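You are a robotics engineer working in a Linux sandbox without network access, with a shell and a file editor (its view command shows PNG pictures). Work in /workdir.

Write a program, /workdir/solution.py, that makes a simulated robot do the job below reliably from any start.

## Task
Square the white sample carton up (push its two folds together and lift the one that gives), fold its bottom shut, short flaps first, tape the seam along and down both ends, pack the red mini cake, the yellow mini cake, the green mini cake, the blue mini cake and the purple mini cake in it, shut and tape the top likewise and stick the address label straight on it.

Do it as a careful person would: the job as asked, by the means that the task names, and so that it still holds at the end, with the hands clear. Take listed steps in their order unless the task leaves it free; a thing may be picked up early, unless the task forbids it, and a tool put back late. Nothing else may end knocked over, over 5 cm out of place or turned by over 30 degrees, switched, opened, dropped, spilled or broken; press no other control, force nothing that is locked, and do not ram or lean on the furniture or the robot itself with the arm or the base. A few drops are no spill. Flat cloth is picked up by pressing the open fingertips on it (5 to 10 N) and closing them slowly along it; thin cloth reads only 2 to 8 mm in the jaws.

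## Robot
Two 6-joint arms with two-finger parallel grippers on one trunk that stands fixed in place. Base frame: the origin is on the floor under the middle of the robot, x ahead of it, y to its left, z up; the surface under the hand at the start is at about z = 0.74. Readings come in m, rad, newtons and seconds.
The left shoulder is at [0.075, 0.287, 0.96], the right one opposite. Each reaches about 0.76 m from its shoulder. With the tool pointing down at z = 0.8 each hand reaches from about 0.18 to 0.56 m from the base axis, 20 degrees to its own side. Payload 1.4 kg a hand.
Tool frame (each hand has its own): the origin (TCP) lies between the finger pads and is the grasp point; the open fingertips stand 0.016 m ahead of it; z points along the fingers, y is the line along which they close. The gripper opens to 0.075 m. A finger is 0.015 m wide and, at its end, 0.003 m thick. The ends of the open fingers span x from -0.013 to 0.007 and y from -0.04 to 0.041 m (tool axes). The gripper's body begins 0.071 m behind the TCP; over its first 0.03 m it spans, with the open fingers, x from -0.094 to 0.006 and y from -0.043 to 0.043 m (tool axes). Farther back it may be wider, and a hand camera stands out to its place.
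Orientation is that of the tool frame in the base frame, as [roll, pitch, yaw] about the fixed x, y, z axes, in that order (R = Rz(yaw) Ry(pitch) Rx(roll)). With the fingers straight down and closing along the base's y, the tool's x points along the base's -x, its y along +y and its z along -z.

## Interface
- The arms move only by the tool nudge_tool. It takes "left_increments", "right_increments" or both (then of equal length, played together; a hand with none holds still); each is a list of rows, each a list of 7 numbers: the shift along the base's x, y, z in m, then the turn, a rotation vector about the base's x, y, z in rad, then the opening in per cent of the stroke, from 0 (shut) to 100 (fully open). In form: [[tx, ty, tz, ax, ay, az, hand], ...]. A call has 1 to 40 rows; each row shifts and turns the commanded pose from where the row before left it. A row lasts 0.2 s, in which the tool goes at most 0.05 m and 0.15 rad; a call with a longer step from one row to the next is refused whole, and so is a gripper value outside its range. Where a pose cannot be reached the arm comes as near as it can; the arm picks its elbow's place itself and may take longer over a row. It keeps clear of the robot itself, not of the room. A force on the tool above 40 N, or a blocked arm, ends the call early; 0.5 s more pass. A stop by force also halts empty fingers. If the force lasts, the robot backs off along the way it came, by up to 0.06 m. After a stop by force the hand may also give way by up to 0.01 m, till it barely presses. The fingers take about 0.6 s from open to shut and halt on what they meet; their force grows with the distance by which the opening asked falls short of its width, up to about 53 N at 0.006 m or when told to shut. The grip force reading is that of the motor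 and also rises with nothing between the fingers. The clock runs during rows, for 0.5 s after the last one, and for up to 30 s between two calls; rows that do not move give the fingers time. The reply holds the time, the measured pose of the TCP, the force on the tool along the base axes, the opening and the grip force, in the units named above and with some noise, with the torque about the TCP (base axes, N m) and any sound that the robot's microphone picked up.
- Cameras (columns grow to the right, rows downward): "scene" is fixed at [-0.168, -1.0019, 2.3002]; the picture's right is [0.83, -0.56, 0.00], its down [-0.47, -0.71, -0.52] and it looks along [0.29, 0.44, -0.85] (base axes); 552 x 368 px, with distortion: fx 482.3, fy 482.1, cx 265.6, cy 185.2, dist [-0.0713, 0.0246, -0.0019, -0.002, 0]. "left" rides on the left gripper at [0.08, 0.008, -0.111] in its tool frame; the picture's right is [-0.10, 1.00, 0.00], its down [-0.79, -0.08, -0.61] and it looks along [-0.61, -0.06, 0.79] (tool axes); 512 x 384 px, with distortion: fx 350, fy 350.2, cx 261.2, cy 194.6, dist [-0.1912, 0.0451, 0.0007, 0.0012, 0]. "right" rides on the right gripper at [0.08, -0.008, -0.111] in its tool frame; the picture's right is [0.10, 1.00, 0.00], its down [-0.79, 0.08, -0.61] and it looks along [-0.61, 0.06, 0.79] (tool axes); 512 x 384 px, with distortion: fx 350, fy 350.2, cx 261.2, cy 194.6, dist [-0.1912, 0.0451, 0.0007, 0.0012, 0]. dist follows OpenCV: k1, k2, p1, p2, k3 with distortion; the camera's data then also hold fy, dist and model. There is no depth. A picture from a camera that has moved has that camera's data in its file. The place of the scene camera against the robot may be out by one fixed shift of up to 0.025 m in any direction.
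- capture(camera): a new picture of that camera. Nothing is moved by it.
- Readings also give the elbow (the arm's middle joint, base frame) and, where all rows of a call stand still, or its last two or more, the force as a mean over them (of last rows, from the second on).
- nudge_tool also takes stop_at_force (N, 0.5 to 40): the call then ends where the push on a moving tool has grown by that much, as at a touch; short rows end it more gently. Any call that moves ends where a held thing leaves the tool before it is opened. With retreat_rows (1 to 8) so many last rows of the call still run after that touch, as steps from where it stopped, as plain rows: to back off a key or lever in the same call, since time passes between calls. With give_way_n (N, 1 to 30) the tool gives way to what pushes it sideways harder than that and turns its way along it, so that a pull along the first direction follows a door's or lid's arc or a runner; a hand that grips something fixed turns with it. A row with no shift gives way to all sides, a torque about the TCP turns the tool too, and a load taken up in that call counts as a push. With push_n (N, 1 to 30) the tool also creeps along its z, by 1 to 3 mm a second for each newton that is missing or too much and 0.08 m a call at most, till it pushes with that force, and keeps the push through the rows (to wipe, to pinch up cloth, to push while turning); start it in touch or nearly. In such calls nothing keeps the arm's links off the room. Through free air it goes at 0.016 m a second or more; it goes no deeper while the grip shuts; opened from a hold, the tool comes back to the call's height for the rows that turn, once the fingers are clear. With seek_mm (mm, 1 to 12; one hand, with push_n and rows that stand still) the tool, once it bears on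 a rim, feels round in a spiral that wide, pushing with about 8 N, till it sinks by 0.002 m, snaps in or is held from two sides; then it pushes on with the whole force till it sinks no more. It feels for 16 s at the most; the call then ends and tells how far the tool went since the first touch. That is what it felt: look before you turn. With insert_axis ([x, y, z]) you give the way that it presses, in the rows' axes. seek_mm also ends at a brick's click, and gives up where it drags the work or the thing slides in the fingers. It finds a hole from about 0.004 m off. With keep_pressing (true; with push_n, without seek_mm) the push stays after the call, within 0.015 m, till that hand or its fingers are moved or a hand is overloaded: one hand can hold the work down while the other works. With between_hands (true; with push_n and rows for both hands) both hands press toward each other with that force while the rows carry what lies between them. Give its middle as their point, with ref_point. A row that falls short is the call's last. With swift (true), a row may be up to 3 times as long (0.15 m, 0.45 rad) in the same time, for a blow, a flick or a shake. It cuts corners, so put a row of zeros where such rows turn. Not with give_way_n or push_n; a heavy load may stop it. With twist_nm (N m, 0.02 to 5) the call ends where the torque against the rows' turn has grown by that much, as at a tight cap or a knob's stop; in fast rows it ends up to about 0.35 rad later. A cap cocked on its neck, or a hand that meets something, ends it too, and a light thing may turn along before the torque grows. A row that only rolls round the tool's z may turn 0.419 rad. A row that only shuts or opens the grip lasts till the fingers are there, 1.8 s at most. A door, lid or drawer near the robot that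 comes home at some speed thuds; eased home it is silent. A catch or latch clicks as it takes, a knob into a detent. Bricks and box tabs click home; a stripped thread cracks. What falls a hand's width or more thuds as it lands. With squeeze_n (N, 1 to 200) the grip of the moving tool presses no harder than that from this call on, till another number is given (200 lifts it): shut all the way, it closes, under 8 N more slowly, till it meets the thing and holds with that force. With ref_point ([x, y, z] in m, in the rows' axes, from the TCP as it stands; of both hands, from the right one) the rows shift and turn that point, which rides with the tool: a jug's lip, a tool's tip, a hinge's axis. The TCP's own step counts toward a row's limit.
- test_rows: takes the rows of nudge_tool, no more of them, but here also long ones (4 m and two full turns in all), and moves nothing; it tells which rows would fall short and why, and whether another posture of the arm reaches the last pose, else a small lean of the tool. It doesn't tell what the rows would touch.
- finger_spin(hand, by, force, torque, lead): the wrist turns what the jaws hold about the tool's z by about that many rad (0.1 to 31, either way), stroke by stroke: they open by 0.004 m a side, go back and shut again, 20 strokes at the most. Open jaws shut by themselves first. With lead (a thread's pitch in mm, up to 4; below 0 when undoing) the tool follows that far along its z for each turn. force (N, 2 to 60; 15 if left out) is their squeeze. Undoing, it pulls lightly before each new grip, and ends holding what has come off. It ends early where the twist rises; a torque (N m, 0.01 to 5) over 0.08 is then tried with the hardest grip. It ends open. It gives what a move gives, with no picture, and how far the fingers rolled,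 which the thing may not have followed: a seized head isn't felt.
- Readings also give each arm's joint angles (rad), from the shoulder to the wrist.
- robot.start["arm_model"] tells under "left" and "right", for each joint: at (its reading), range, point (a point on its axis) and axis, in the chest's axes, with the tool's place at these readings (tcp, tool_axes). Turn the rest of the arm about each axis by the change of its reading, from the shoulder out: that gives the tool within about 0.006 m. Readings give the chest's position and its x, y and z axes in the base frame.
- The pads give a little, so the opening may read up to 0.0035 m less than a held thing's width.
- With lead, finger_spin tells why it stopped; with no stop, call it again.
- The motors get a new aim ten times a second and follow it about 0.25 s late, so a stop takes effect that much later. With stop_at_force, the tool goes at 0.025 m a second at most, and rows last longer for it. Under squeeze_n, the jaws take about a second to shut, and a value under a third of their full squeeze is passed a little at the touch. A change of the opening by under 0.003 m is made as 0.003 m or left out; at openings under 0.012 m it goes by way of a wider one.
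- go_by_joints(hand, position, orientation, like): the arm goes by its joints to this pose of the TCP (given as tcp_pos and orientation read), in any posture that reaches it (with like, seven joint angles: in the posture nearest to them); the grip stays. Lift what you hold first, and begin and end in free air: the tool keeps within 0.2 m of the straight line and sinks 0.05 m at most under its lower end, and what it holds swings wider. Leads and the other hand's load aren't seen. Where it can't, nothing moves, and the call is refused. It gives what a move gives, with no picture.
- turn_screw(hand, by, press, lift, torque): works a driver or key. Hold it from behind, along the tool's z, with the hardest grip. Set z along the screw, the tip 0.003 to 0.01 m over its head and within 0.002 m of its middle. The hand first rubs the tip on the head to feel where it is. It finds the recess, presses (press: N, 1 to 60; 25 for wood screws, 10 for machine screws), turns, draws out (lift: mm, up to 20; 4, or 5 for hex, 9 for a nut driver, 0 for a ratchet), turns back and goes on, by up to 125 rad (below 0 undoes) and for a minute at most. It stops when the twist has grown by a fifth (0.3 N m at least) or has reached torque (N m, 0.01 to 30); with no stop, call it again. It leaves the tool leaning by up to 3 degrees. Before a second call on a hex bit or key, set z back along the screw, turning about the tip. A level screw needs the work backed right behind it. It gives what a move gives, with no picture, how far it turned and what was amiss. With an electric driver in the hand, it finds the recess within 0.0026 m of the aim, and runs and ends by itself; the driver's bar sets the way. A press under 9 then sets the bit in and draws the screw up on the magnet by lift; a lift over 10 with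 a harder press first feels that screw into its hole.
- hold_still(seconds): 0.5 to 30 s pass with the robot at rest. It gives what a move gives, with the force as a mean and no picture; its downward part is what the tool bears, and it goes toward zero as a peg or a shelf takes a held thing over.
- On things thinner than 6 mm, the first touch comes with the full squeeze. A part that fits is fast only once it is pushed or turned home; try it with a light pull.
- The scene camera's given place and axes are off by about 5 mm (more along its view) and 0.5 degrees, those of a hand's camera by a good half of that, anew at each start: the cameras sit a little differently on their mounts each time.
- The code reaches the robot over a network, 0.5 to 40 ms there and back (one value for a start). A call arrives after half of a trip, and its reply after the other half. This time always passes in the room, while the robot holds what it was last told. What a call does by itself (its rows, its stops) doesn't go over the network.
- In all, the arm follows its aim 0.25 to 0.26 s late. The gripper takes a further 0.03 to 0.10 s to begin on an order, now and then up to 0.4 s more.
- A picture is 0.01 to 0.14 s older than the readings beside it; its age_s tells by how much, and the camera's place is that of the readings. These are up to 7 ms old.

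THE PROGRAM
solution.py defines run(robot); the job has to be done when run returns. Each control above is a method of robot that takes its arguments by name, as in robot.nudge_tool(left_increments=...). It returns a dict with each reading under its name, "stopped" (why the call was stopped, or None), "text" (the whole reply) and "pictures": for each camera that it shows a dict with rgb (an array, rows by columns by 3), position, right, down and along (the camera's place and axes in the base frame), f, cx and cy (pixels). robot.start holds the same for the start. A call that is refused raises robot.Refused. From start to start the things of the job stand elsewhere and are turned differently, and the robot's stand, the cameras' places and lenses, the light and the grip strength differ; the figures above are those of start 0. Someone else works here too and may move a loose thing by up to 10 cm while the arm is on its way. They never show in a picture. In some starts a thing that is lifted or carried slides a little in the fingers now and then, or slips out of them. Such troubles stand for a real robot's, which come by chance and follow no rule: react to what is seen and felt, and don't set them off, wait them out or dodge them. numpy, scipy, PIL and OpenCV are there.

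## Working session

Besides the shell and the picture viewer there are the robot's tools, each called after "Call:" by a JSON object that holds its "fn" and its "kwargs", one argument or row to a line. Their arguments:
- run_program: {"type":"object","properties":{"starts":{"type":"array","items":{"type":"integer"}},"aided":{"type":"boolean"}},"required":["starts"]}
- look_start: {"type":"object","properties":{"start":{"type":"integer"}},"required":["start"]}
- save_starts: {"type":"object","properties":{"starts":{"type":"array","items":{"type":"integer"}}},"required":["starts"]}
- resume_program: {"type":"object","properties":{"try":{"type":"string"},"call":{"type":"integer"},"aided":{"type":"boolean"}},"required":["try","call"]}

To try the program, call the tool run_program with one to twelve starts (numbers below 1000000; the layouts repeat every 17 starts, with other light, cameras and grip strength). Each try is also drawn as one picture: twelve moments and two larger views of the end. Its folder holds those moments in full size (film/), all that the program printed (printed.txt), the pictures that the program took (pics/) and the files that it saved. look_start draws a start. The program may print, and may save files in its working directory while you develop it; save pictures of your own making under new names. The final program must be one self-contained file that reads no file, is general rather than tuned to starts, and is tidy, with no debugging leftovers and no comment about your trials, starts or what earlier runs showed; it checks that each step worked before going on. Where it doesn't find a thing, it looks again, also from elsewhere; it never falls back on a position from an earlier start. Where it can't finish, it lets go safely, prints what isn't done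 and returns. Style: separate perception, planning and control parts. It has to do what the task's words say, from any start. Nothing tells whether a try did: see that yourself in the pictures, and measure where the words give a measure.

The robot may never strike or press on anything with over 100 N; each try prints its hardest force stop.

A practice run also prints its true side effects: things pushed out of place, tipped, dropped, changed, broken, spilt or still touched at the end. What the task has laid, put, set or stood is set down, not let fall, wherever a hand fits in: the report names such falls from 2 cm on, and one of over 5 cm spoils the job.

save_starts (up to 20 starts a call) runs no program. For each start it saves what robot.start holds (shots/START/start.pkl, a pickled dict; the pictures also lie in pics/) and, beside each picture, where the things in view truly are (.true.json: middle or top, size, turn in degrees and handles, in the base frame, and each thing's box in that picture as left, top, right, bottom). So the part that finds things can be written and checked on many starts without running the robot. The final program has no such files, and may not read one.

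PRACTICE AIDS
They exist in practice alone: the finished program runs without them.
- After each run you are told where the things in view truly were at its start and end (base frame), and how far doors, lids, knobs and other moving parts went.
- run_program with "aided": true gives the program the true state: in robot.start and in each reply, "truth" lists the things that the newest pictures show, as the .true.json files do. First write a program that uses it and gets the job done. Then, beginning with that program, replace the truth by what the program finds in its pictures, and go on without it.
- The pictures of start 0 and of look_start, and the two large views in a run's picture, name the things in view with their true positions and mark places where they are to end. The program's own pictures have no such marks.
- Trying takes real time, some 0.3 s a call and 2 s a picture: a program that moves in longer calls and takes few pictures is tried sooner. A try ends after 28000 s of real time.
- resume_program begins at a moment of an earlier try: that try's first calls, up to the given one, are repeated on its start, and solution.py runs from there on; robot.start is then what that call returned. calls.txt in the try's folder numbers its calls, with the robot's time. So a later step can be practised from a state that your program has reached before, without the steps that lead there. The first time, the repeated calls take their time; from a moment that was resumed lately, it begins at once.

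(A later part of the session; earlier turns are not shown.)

```bash
cd /workdir; ls; wc -l dev/*.py | tail -50; df -h /workdir | tail -1
```

```text
dev
old
pics
runs
shots
solution.py
start0
tmp
    21 dev/build.py
    22 dev/cmds.py
   219 dev/control.py
     9 dev/crop.py
    15 dev/dbg.py
   135 dev/drive.py
    66 dev/dry.py
     8 dev/dryall.py
    16 dev/ed.py
   322 dev/finders.py
    12 dev/gang.py
   241 dev/geometry.py
    21 dev/glean.py
    12 dev/gtrace.py
    24 dev/gtrue.py
   486 dev/job.py
    17 dev/jumps.py
    55 dev/lab.py
    46 dev/lab2.py
    28 dev/layouts.py
    14 dev/lend.py
    10 dev/lgrip.py
    17 dev/ltrace.py
    14 dev/mont.py
   104 dev/mover.py
     7 dev/ov.py
   206 dev/planning.py
   471 dev/plans.py
    15 dev/ptrace.py
    23 dev/pv.py
    24 dev/rec.py
    14 dev/rough.py
   117 dev/search.py
    19 dev/slip.py
     7 dev/stub.py
     1 dev/survey.py
    13 dev/sv.py
    19 dev/synth.py
   236 dev/things.py
    21 dev/trace.py
   205 dev/views.py
   267 dev/worker.py
    12 dev/x1.py
    19 dev/x2.py
    16 dev/x3.py
    14 dev/x4.py
    33 dev/x5.py
    16 dev/x6.py
     6 dev/xp.py
  3746 total
/dev/vda        252G  7.5G   74G  10% /
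```

```bash
cd /workdir/dev; cat job.py
```

```text
from worker import *


# =====================================================================================
# Control: the steps of the job
# =====================================================================================
TOP_SPOTS = {"left": (-0.092, 0, TOP + 0.002), "right": (0.092, 0, TOP + 0.002)}
SIDE_SPOTS = {"left": (-0.1, WIDTH / 2 + CARD, 0), "right": (0.1, WIDTH / 2 + CARD, 0)}
TAPED_DEPTH = 0.028


class Job(Worker):
    """Each step begins from the state that was last seen, so that it can be taken up again after a trouble."""

    def __init__(self, robot):
        super().__init__(robot)
        self.retry = 0

    # ---- the carton's place and shape ----------------------------------------------
    def drag(self, goal, spots, force=4):
        """Slide the carton to a pose with fingertips that press on it. They slip a little, so they go a little beyond."""
        arms, carton = self.arms, self.carton
        for span in (1, 0.7):
            paths, merit = plan_drag(arms, carton, goal, {hand: vec(span, 1, 1) * spot for hand, spot in spots.items()})
            if merit > 0.03:
                break
        if merit < 0:
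            goal = between(carton.T, goal, 0.6)
            paths, merit = plan_drag(arms, carton, goal, {"right": np.mean(list(spots.values()), 0)})
        require(merit, "drag the carton")
        arms.travel({**PARK, **{hand: raised(path[0], 0.04) for hand, path in paths.items()}}, 0)
        self.move({hand: [raised(path[0], 0.004), Step(path[0], -force * EZ)] for hand, path in paths.items()}, speed=0.06)
        ways = {hand: unit(tf(path[-1], TIP) - tf(path[0], TIP) + 1e-9) for hand, path in paths.items()}
        self.move({hand: [Step(shifted(T, 0.009 * ways[hand]), force * (0.33 * ways[hand] - EZ)) for T in path[1:]]
                   for hand, path in paths.items()}, speed=0.08)
        self.move({hand: [arms.where(hand), raised(arms.where(hand), 0.04)] for hand in paths}, speed=0.1)
        self.see_carton(carton.moved_to(goal))

    def drag_to_site(self, plan, spots, force=4):
        """Drag the carton till the plan for its site leaves it where it is."""
        for _ in range(3):
            there = plan(self.arms, self.carton)
            if there is self.carton:
                break
            self.drag(there.T, spots, force)

    def make_room(self):
        """Bring the flat carton to where it can be squared, and the loose things out of its way."""
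        for enough in (0.06, 0.04, 0.02, 0, -0.02, -0.03):
            flat = self.carton
            there = plan_squaring_site(self.arms, flat, enough)
            self.clear(squaring_zone(self.arms, flat, there))
            if there is not flat:
                self.drag(there.T, {"left": (-0.15, 0.004, 0), "right": (0.11, 0.004, 0)}, 7)
            elif separation(self.see_carton(), flat) < 0.02:
                return
        raise Failure("the flat carton does not come to its place")

    def on_fold(self, flat):
        radius = norm(tf(self.arms.where("right"), TIP) - tf(on_table(*footing(flat)), (LENGTH / 2, 0, 0)))
        confirm(radius > 0.145, "the fingertip has slipped off the fold")

    def lead_fold(self, flat, *stages):
        """Lead the right fold along its arc through stages (angle, force), against the left fingertip on the other fold."""
        left, steps = fold_tool("left", flat, -0.125, 0), []
        for angle, force in stages:
            T = on_arc(flat, angle)
            push = force * unit(tf(left, TIP) - tf(T, TIP))
            steps.append((Step(left, -push * vec(1, 1, 0) - 2 * EZ), Step(T, push)))
        self.move(dict(zip(SIDE, zip(*steps))), speed=0.05)
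        self.on_fold(flat)

    def meet_groove(self, flat, height):
        """Set the left fingertip on the table at one fold of the flat carton, and the right one between the walls' ends at the other,
        at a height over the table as it feels it. The right hand repeats its approach till the joints' friction is made up for."""
        arms, u = self.arms, heading(footing(flat)[1])
        above = {"left": fold_tool("left", flat, -0.135, 0.008), "right": fold_tool("right", flat, 0.312, 0.008)}
        arms.travel({hand: raised(T, 0.04) for hand, T in above.items()}, 0)
        self.move({hand: [T] for hand, T in above.items()}, speed=0.08)
        arms.settle(above, 0.003, 1)
        self.move({hand: [Step(raised(arms.aimed(hand), -0.008), -4 * EZ)] for hand in SIDE}, speed=0.04, rest=1)
        goal = fold_tool("right", flat, 0.297, height + tf(arms.where("right"), TIP)[2] - TABLE_Z)
        T = shifted(goal, -0.003 * u - 0.001 * EZ)
        for _ in range(5):
            self.move({"left": [Step(fold_tool("left", flat, -0.122, 0), -2 * EZ)], "right": [shifted(T, 0.025 * u), T]}, speed=0.04)
            error = tf(goal, TIP) - tf(arms.where("right"), TIP)
            if abs(error[2]) < 0.0008:
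                break
            T = shifted(T, 0.8 * error - 0.5 * (error @ u) * u)

    def buckle(self, flat):
        """Push the flat carton's folds together and lift the right one."""
        arms, u = self.arms, heading(footing(flat)[1])
        self.meet_groove(flat, (0.0072, 0.0058, 0.0086)[self.retry % 3])
        left, right = fold_tool("left", flat, -0.125, 0), arms.aimed("right")
        for force, lift in ((3, 0), (12, 0), (25, 0), (25, 0.007), (25, 0.02)):
            self.move({"left": [Step(left, force * u - 2 * EZ)], "right": [Step(raised(right, lift), -force * u)]}, speed=0.03)
            self.on_fold(flat)
        self.lead_fold(flat, (15, 25), (25, 22), (35, 17))
        opened = norm(tf(arms.where("right"), TIP) - tf(arms.where("left"), TIP)) < 0.389
        if not opened:
            self.lead_fold(flat, (15, 17), (2, 12))
        confirm(opened, "the carton has not opened")

    def meet_fold(self, flat, angle):
        """Set the fingertips on both folds of a carton that stands partly open."""
        arms, u = self.arms, heading(footing(flat)[1])
        left, right = fold_tool("left", flat, -0.137, 0), on_arc(flat, angle)
        outward = unit(heading(footing(flat)[1]) * np.cos(angle * DEG / 2) + EZ * np.sin(angle * DEG / 2))
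        arms.travel({"left": raised(shifted(left, -0.01 * u), 0.04), "right": shifted(right, 0.04 * outward)}, 0)
        self.move({"left": [raised(left, 0.006), Step(left, -2 * EZ)], "right": [shifted(right, 0.016 * outward)]}, speed=0.06)
        arms.settle({"right": shifted(right, 0.016 * outward)}, 0.001)
        self.lead_fold(flat, (angle, 3), (angle, np.interp(angle, (20, 60, 90), (20, 9, 6))))

    def lean_over(self, flat, angle, seconds):
        """Lead the walls from their angle over to the other side and keep them there, so that they spring back square."""
        press = unit(-EZ - 0.22 * heading(footing(flat)[1]))
        self.lead_fold(flat, *[stage for stage in ((45, 13), (55, 10), (65, 8), (78, 6)) if stage[0] > angle], (max(angle, 90), 6))
        self.move({"left": [fold_tool("left", flat, -0.16, 0.04), fold_tool("left", flat, -0.24, 0.12)],
                   "right": [Step(on_arc(flat, 94), 8 * press), Step(on_arc(flat, 98), 11 * press)]})
        self.go("right", *[Step(on_arc(flat, angle), 10 * press) for angle in (108, 116, 124, 132, 137)], speed=0.05)
        self.arms.rest(seconds)
        self.go("right", *[Step(on_arc(flat, angle), 2 * press) for angle in (125, 112, 100)], raised(on_arc(flat, 94), 0.008),
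                raised(on_arc(flat, 94), 0.05), speed=0.06)
        self.see_carton(flat.sheared(0))

    def square(self):
        for seconds in (6, 10, 20):
            if self.carton.shear < 4 * DEG:
                break
            angle = 90 - self.carton.shear / DEG
            if angle < 12:
                self.make_room()
            self.guesses = [self.carton.sheared(shear * DEG) for shear in (0, 45)]
            if angle < 12:
                self.buckle(self.carton)
            else:
                self.meet_fold(self.carton, angle)
            self.lean_over(self.carton, angle, seconds)
        confirm(abs(self.carton.shear) < 12 * DEG, "the carton is not square")

    def stand_up(self, foot):
        self.drag_to_site(functools.partial(plan_rising_site, foot=foot), SIDE_SPOTS)
        arms, carton = self.arms, self.carton
        meet, path, merit, standing = plan_stand_up(arms, carton, standing_site(arms, STANDING_YAW), foot)
        require(merit, "stand the carton up")
        arms.travel({"left": PARK["left"], "right": drawn_back(meet, FLAP_ENTRY)}, 0.05)
        self.arrive("right", meet, speed=0.06)
        self.go("right", Step(between(meet, path[0], 0.5), opening=0.02), Step(path[0], opening=0), rest=3, speed=0.05)
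        confirm(0.0012 < arms.width("right") < 0.009, "the right hand has missed the flap")
        self.guesses = [standing.folded({FAR_FLAP: -10 * DEG}), carton]
        self.go("right", *[raised(T, -0.004 * (k >= 4)) for k, T in enumerate(path)][1:], speed=0.06, rest=1)
        arms.grip("right", 0.05)
        self.go("right", drawn_back(path[-1], 0.045), speed=0.08)
        confirm(not self.see_carton().lies, "the carton has fallen back")

    def lay_down(self):
        arms = self.arms
        self.drag_to_site(plan_turning_site, TOP_SPOTS)
        path, merit, lying_down = plan_lay_down(arms, self.carton)
        require(merit, "lay the carton down")
        arms.travel({"left": PARK["left"], "right": raised(path[0], 0.04)}, 0)
        self.arrive("right", raised(path[0], 0.008), speed=0.06)
        arms.bias["right"] = (arms.aimed("right") - raised(path[0], 0.008))[:3, 3]
        self.guesses = [lying_down.moved_to(shifted(lying_down.T, 0.05 * lying_down.T[:3, 2])), self.carton]
        arms.track([{"right": [Step(T, -force * EZ)]} for T, force in zip(path, (4, 4, 3, 2, 1.5))], np.eye(3)[:2], speed=0.04)
        self.go("right", *[shifted(T, arms.bias["right"]) for T in path[5:]], speed=0.03)
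        confirm(self.see_carton().lies, "the carton has not tipped over")

    def upend(self):
        """Stand the squared carton on its top flaps."""
        if self.carton.lies:
            self.square()
            self.stand_up(HEIGHT / 2 + FLAP)

    def turn_over(self):
        if self.carton.shut:
            self.lay_down()
        if self.carton.lies:
            self.stand_up(TOP)
        self.spread()

    # ---- flaps ---------------------------------------------------------------------
    def spread(self):
        """Slide the open carton to its site and bend its long flaps outward, clear of the short ones."""
        arms, site = self.arms, standing_site(self.arms, FOLDING_YAW)
        if self.carton.gapes and stands_at(self.carton, site, 0.025, 5 * DEG):
            return
        paths, merit, spread = plan_spread(arms, self.carton, site, -46 * DEG)
        if merit < 0:
            self.slide_to(site)
            paths, merit, spread = plan_spread(arms, self.carton, site, -46 * DEG)
        require(merit, "spread the long flaps")
        self.pinch(paths)
        self.move({hand: [Step(T, -EZ) for T in path[2:5]] for hand, path in paths.items()}, speed=0.06)
        arms.rest(4)
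        self.move({hand: [path[3], Step(path[3], opening=PINCH_OPENING)] for hand, path in paths.items()}, speed=0.08)
        self.move({hand: [path[5]] for hand, path in paths.items()})
        flaps = self.see_carton(spread).flaps
        confirm(max(flaps[key] for key in LONG_FLAPS) < -4 * DEG, "the long flaps do not stay spread")

    def fold(self, hand, pinch, roll, press, holding=None):
        """Bend a flap and keep the fingertip on it. The other hand, if it is holding a flap down, leaves when this one takes over."""
        arms = self.arms
        self.pinch({hand: pinch})
        self.go(hand, *roll[:3], speed=0.07)
        if holding:
            self.leave_flap(OTHER[hand], holding)
            self.park(OTHER[hand])
        for steps, speed in ((roll[3:], 0.07), (press[:2], 0.018), (press[2:] + press[-1:], 0.07)):
            arms.track([{hand: [step]} for step in steps], EZ[None], speed=speed)

    def leave_flap(self, hand, steps):
        self.go(hand, steps[-2].T, raised(steps[2].T, 0.01), raised(steps[2].T, 0.06), speed=0.08)

    def fold_alone(self, hand, key, last, seconds):
        arms, carton = self.arms, self.carton
        plan = plan_fold(arms, hand, carton, key, last)
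        self.park(OTHER[hand])
        self.fold(hand, *plan)
        arms.rest(seconds)
        self.leave_flap(hand, plan[2])
        self.see_carton(carton.folded({key: 0.64 * (last - 12) * DEG}))

    def crease(self, hand, key, last):
        """Bend a flap far beyond level, so that it springs back to level."""
        arms, carton = self.arms, self.carton
        steps = plan_crease(arms, hand, carton, key, last)
        arms.travel({OTHER[hand]: PARK[OTHER[hand]], hand: raised(steps[0].T, 0.03)}, steps[0].opening)
        arms.track([{hand: [step]} for step in steps[:1] * 2 + steps + steps[-1:]], sliding=True, speed=0.05)
        arms.rest(2)
        self.go(hand, *[Step(step.T, opening=step.opening) for step in steps[-2::-1]], raised(steps[0].T, 0.03), speed=0.06)
        self.see_carton(carton.folded({key: PI / 2}))

    def fold_right_flap(self):
        if self.carton.flaps[RIGHT_FLAP] < 42 * DEG:
            self.fold_alone("right", RIGHT_FLAP, 100, 3 + 4 * self.retry)
            confirm(self.carton.flaps[RIGHT_FLAP] > 42 * DEG, "the right flap has sprung back")
        for last, enough in ((152, 82), (158, 80), (162, 75)):
            if self.carton.flaps[RIGHT_FLAP] < enough * DEG:
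                self.crease("right", RIGHT_FLAP, last)
        confirm(self.carton.flaps[RIGHT_FLAP] > 71 * DEG, "the right flap does not stay down")

    def fold_far_flap(self):
        """The right hand folds the left short flap and holds it down till the far flap lies over it."""
        arms, carton = self.arms, self.carton
        short, far = plan_trapping(arms, carton)
        self.park("left")
        self.guesses = [carton.folded({LEFT_FLAP: 87 * DEG, FAR_FLAP: 50 * DEG})]
        self.fold("right", *short)
        self.fold("left", *far, holding=short[2])
        arms.rest(6)
        self.leave_flap("left", far[2])
        confirm(self.see_carton().traps_short_flaps, "the far flap does not lie over the short ones")

    def slide_to(self, site):
        slack = 0.75 ** self.retry
        for _ in range(2):
            if stands_at(self.carton, site, 0.016 * slack, 4 * DEG * slack):
                break
            if self.carton.shut:
                self.drag(raised(site, self.carton.T[2, 3] - TABLE_Z), TOP_SPOTS)
                continue
            hand, path, there = plan_slide(self.arms, self.carton, site)
            self.park(OTHER[hand])
            self.pinch({hand: path})
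            self.go(hand, Step(path[2], -0.5 * EZ), speed=0.04, turn=0.15)
            self.arms.settle({hand: path[2]}, 0.003, 2)
            self.go(hand, Step(path[2], opening=PINCH_OPENING), path[3], speed=0.08)
            self.see_carton(there)

    def close(self):
        """Fold the upper flaps shut, short ones first, and tape them."""
        if self.is_taped():
            return
        self.stage_gun()
        if not self.carton.traps_short_flaps:
            self.spread()
            self.fold_right_flap()
            self.fold_far_flap()
        for seconds in (6, 8, 12):
            if np.ptp(self.carton.gap) > 0.061:
                self.fold_alone("left", min(LONG_FLAPS, key=self.carton.flaps.get), 90, seconds)
        confirm(np.ptp(self.carton.gap) < 0.069, "the long flaps have sprung back")
        self.slide_to(standing_site(self.arms, TAPING_YAW))
        self.take_gun(TAPING_GRIP)
        self.tape(self.sight_gun())
        confirm(self.is_taped(), "the tape does not run along the seam and down both ends")

    # ---- tape ----------------------------------------------------------------------
    def sight_gun(self):
        """Show the gun to the left camera, in line with the seam. Returns the tool's pose in the frame of the gun as it is seen."""
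        arms, carton = self.arms, self.carton
        arms.travel({"right": gun_upright(carton, WALL_RUN + 0.04, TOP + 0.08, 110) @ TAPING_GRIP}, speed=0.15, turn=0.5)
        self.view_from(["left"], carton.at(END + 0.04, 0, TOP + 0.09), 0.42, carton.T[:3, :3] @ vec(1, 0, -0.6))
        confirm(not has_moved(carton, self.look(["left"])), "the carton has been moved")
        nose = find_nose(GunNose(arms.where("right") @ inv(TAPING_GRIP)), TAPING_GRIP, self.seen)
        confirm(nose, "the tape gun does not show in the hand")
        return inv(shifted(nose.T, -seam_offset(carton, self.seen))) @ arms.where("right")

    def hold_long_flaps(self):
        """Leaves the open left hand astride the seam, holding both flaps down."""
        arms, carton = self.arms, self.carton
        hold = plan_press(arms, "left", carton, -0.075, STROKE, alone=False)
        astride = shifted(hold, np.mean(carton.gap) * carton.T[:3, 1])
        arms.travel({"left": raised(astride, 0.085)}, STROKE)
        self.arrive("left", raised(astride, 0.07), speed=0.06)
        self.go("left", raised(arms.aimed("left"), -0.025), Step(raised(hold, 0.025), -3 * EZ), Step(hold, -10 * EZ), Step(hold, -16 * EZ), speed=0.04)
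        self.things["carton"], self.guesses = carton.closed(), [carton.closed(), carton.closed(52 * DEG)]
        confirm(abs(arms.where("left")[2, 3] - hold[2, 3]) < 0.016, "the long flaps are not down")

    def tape(self, grip):
        """Roll the gun up the right wall, along the seam and down the left wall, and cut the tape. The left hand holds the carton:
        first astride the seam, then beside it."""
        arms, carton = self.arms, self.carton.closed()
        R = carton.T[:3, :3]

        def step(x, z, raise_by, fx=0.0, fz=0.0):
            T = shifted(gun_upright(carton, x, z, raise_by), -ROLLER_DRIFT * (fz < -2 and x < 0.05) * R[:, 1])
            return Step(T @ grip, R @ vec(fx, 0, fz), inv(grip)[:3, 3])

        def roll(steps, lower=0.0, may_snap=False):
            """Returns how far the roller has gone beyond its last aim."""
            for s in [s.shifted(-lower * EZ) for s in steps]:
                pressing = R.T @ s.wrench[:3]
                brace = Step(arms.aimed("left"), -HOLDING_FORCE * EZ - 0.6 * pressing[0] * R[:, 0])
                arms.track([{"right": [s]}], R.T[np.abs(pressing) < 1.2], meanwhile={"left": [brace]}, speed=0.05)
                beyond = (tf(arms.where("right"), s.at) - tf(s.T, s.at)) @ unit(s.wrench[:3] + 1e-9)
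                confirm(norm(pressing) < 3 or beyond < 0.022, "the tape gun has lost touch with the carton")
                confirm(may_snap or not arms.heard("snap"), "the tape has torn")
            return beyond

        steps = [step(x, z, raise_by, fx, fz) for (x, z, _, _, fx, fz), raise_by in zip(TAPE_PATH, plan_taping(arms, carton, grip))]
        cuts = [step(-WALL_RUN, TAPE_PATH[-1][1], raise_by, 4, 0) for raise_by in (42, 50, 56, 62)]
        off = step(-WALL_RUN - 0.025, TAPE_PATH[-1][1], 42)
        self.hold_long_flaps()
        hold = plan_hold(arms, carton, steps[HAND_OVER:] + cuts + [off])
        arms.travel({"right": steps[0].T}, speed=0.15, turn=0.5)
        roll(steps[:UNDER_WAY], may_snap=True)
        lower = np.clip(roll(steps[UNDER_WAY:HAND_OVER + 1]) - GRIP_GIVE, 0, 0.012)
        self.go("left", arms.aimed("left"), raised(arms.aimed("left"), 0.035))
        arms.travel({"left": raised(hold, 0.03)}, 0)
        self.go("left", hold, Step(hold, -16 * EZ), speed=0.06)
        roll(steps[HAND_OVER + 1:-1], lower)
        for cut in steps[-1:] + cuts:
            roll([cut], lower, may_snap=True)
            if arms.heard("snap"):
                break
        self.move({"right": [off], "left": [Step(hold, -12 * EZ)]}, speed=0.05)
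        self.go("left", hold, raised(hold, 0.03))
        self.park("left")
        self.put_down("right")
        self.see_carton()

    def is_taped(self):
        """Judge the tape by the last look at the carton."""
        return self.carton.shut and taped_share(self.carton, self.seen, -0.115, 0.115) > 0.85 and all(map(self.end_is_taped, SIDE))

    def end_is_taped(self, hand):
        """Whether the tape runs down the end wall on this hand's side. The hand takes a closer look if the last one does not show that."""
        carton, side = self.carton, -SIDE[hand]
        for sight in ((-side, 0.2, -0.2), (-side, 0.3, -0.6)):
            with contextlib.suppress(Failure):
                if taped_depth(carton, self.seen, side) < TAPED_DEPTH:
                    self.view_from([hand], carton.at(side * END, 0, 0.02), 0.33, carton.T[:3, :3] @ sight)
                    self.look([hand])
        return taped_depth(carton, self.seen, side) >= TAPED_DEPTH

    # ---- cakes and label -----------------------------------------------------------
    def look_inside(self):
        self.arms.travel({"right": plan_view(self.arms, "right", self.carton.at(0, 0.05, 0), -EZ)}, speed=0.16, turn=0.55)
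        return self.look(["right"])

    def is_packed(self, name):
        return holds(self.carton, name, self.seen) or holds(self.carton, name, self.look_inside())

    def pack(self, name):
        arms = self.arms
        if name not in self.things and self.is_packed(name):
            return
        self.spread()
        paths, setting = plan_packing(arms, self.carton, COLOURS.index(name))

        def merits():
            return np.minimum(setting, cake_merits(arms, "right", name, self.known(name).T).max(1) + 0.04)

        enough = min(0.09, setting.max() - 0.02)
        if merits().max() < enough:
            self.move_cake(name, self.carton.points(), setting > enough)
        self.park("left")
        tilt = best(range(len(paths)), merits(), "pack the %s cake" % name, 0.2, -0.0002 * np.abs(CAKE_TILTS))
        entry, above, low, there, clear = paths[tilt]
        self.pick_cake("right", name, tilt)
        confirm(not has_moved(self.carton, self.look_inside()), "the carton has been moved")
        arms.travel({"right": entry}, speed=0.16, turn=0.55)
        self.arrive("right", above, speed=0.1)
        arms.bias["right"] = (arms.aimed("right") - above)[:3, 3]
        arms.track([{"right": [Step(T)]} for T in (low, there, raised(there, -0.004))], speed=0.06)
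        del self.loads["right"]
        arms.let_go("right", 0.066)
        self.go("right", clear, entry, speed=0.1)
        arms.grip("right", STROKE, 1, squeeze_n=200)
        self.see_carton()
        confirm(self.is_packed(name), "the %s cake does not show in the carton" % name)

    def take_label(self):
        """Peel the label off its feeder by its free end, which the slanting fingers bend upward. Returns the tool's pose in the label's frame."""
        arms = self.arms
        self.drag_to_site(plan_labelling_site, TOP_SPOTS, 6)
        self.park("right")
        label = self.see("feeder", "left", 0.33).T
        confirm(share("white", self.seen, label, (-0.02, 0.05), (-0.03, 0.03)) > 0.4, "there is no label on the feeder")
        grip = best(LABEL_GRIPS, label_merits(arms, self.carton), "take the label", 0.15, -0.001 * np.arange(len(LABEL_GRIPS)))
        arms.travel({"left": shifted(label @ grip, -0.04 * label[:3, 0])}, 0.035)
        self.go("left", label @ grip, speed=0.04)
        self.arrive("left", raised(label @ grip, Feeder.OVERHANG * abs(grip[0, 1])), speed=0.04)
        arms.grip("left", 0, 5)
        self.go("left", *[shifted(label @ grip, rise * EZ - back * label[:3, 0]) for rise, back in ((0.018, 0.005), (0.05, 0.03))], speed=0.025)
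        self.go("left", shifted(label @ grip, 0.14 * EZ - 0.06 * label[:3, 0]), speed=0.06)
        arms.take("left", carried(inv(grip), balls((-0.03, 0, -0.015), (0.03, 0, -0.055), 0.04, 2)))
        return grip

    def lay_label(self, grip):
        """Lower the label onto the carton, free end first; the right hand holds that end while the left lets go."""
        arms = self.arms
        for _ in range(3):
            carton = self.carton
            arms.travel({"left": label_on(carton, 0, 0.1) @ grip}, speed=0.12, turn=0.4)
            if separation(self.see_carton(hands=["right"]), carton) < 0.02:
                break
        self.arrive("left", label_on(carton, 0, 0.075, 5) @ grip, speed=0.05)
        offset = (arms.aimed("left") - label_on(carton, 0, 0.075, 5) @ grip)[:3, 3]
        self.go("left", *[shifted(label_on(carton, 0, height, pitch) @ grip, offset) for height, pitch in ((0.04, 15), (0.012, 12))], speed=0.03)
        arms.take("left", NOTHING)
        dab = plan_press(arms, "right", carton, 0.015, alone=False)
        arms.travel({"right": raised(dab, 0.05)}, 0)
        self.go("right", dab, Step(dab, -8 * EZ), speed=0.05)
        arms.grip("left", 0.014)
        self.go("left", label_on(carton, 0.05, 0.012, 12) @ grip, speed=0.02)
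        self.go("left", label_on(carton, 0.07, 0.07, 20) @ grip)
        self.go("right", dab, raised(dab, 0.05))

    def is_labelled(self):
        """Whether, in the last look at the carton, something hides the middle of its tape."""
        return taped_share(self.carton, self.seen, -0.055, 0.025) < 0.25

    def stick_label(self):
        self.see_carton()
        if not self.is_labelled():
            self.lay_label(self.take_label())
        self.park("left")
        for x in (0.028, -0.015, -0.055):
            dab = plan_press(self.arms, "right", self.carton, x, 0.04)
            self.arms.travel({"right": raised(dab, 0.04)}, 0.04)
            self.go("right", dab, Step(dab, -7 * EZ), dab, raised(dab, 0.04), speed=0.06)
        self.see_carton()
        confirm(self.is_labelled(), "the label does not show on the carton")

    # ---- the whole job -------------------------------------------------------------
    def steps(self):
        return [("find the things", self.survey), ("square the carton up", self.upend), ("fold and tape its bottom", self.close),
                ("turn it over", self.turn_over), *[("pack the %s cake" % name, functools.partial(self.pack, name)) for name in COLOURS],
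                ("shut and tape the top", self.close), ("stick the label on", self.stick_label)]

    def attempt(self, step, tries=6):
        """Take a step, again after each trouble, and with smaller margins where there is no room. Returns whether it worked."""
        troubles, self.arms.leeway = (Failure, self.arms.robot.Refused), 0.0
        for self.retry in range(tries):
            try:
                step()
                return True
            except troubles as trouble:
                print("Trouble: %s." % trouble)
                self.arms.leeway += 0.03 * isinstance(trouble, Cramped)
            with contextlib.suppress(*troubles):
                self.recover()
        return False


def run(robot):
    job = Job(robot)
    left_to_do = [what for what, _ in itertools.dropwhile(lambda step: job.attempt(step[1]), job.steps())]
    for what, step in (("put the tape gun back", job.return_gun), ("draw the hands back", functools.partial(job.park, *SIDE))):
        if not job.attempt(step, 3):
            left_to_do.append(what)
    print("Not done: %s." % "; ".join(left_to_do) if left_to_do else "The carton is packed, taped and labelled.")
```

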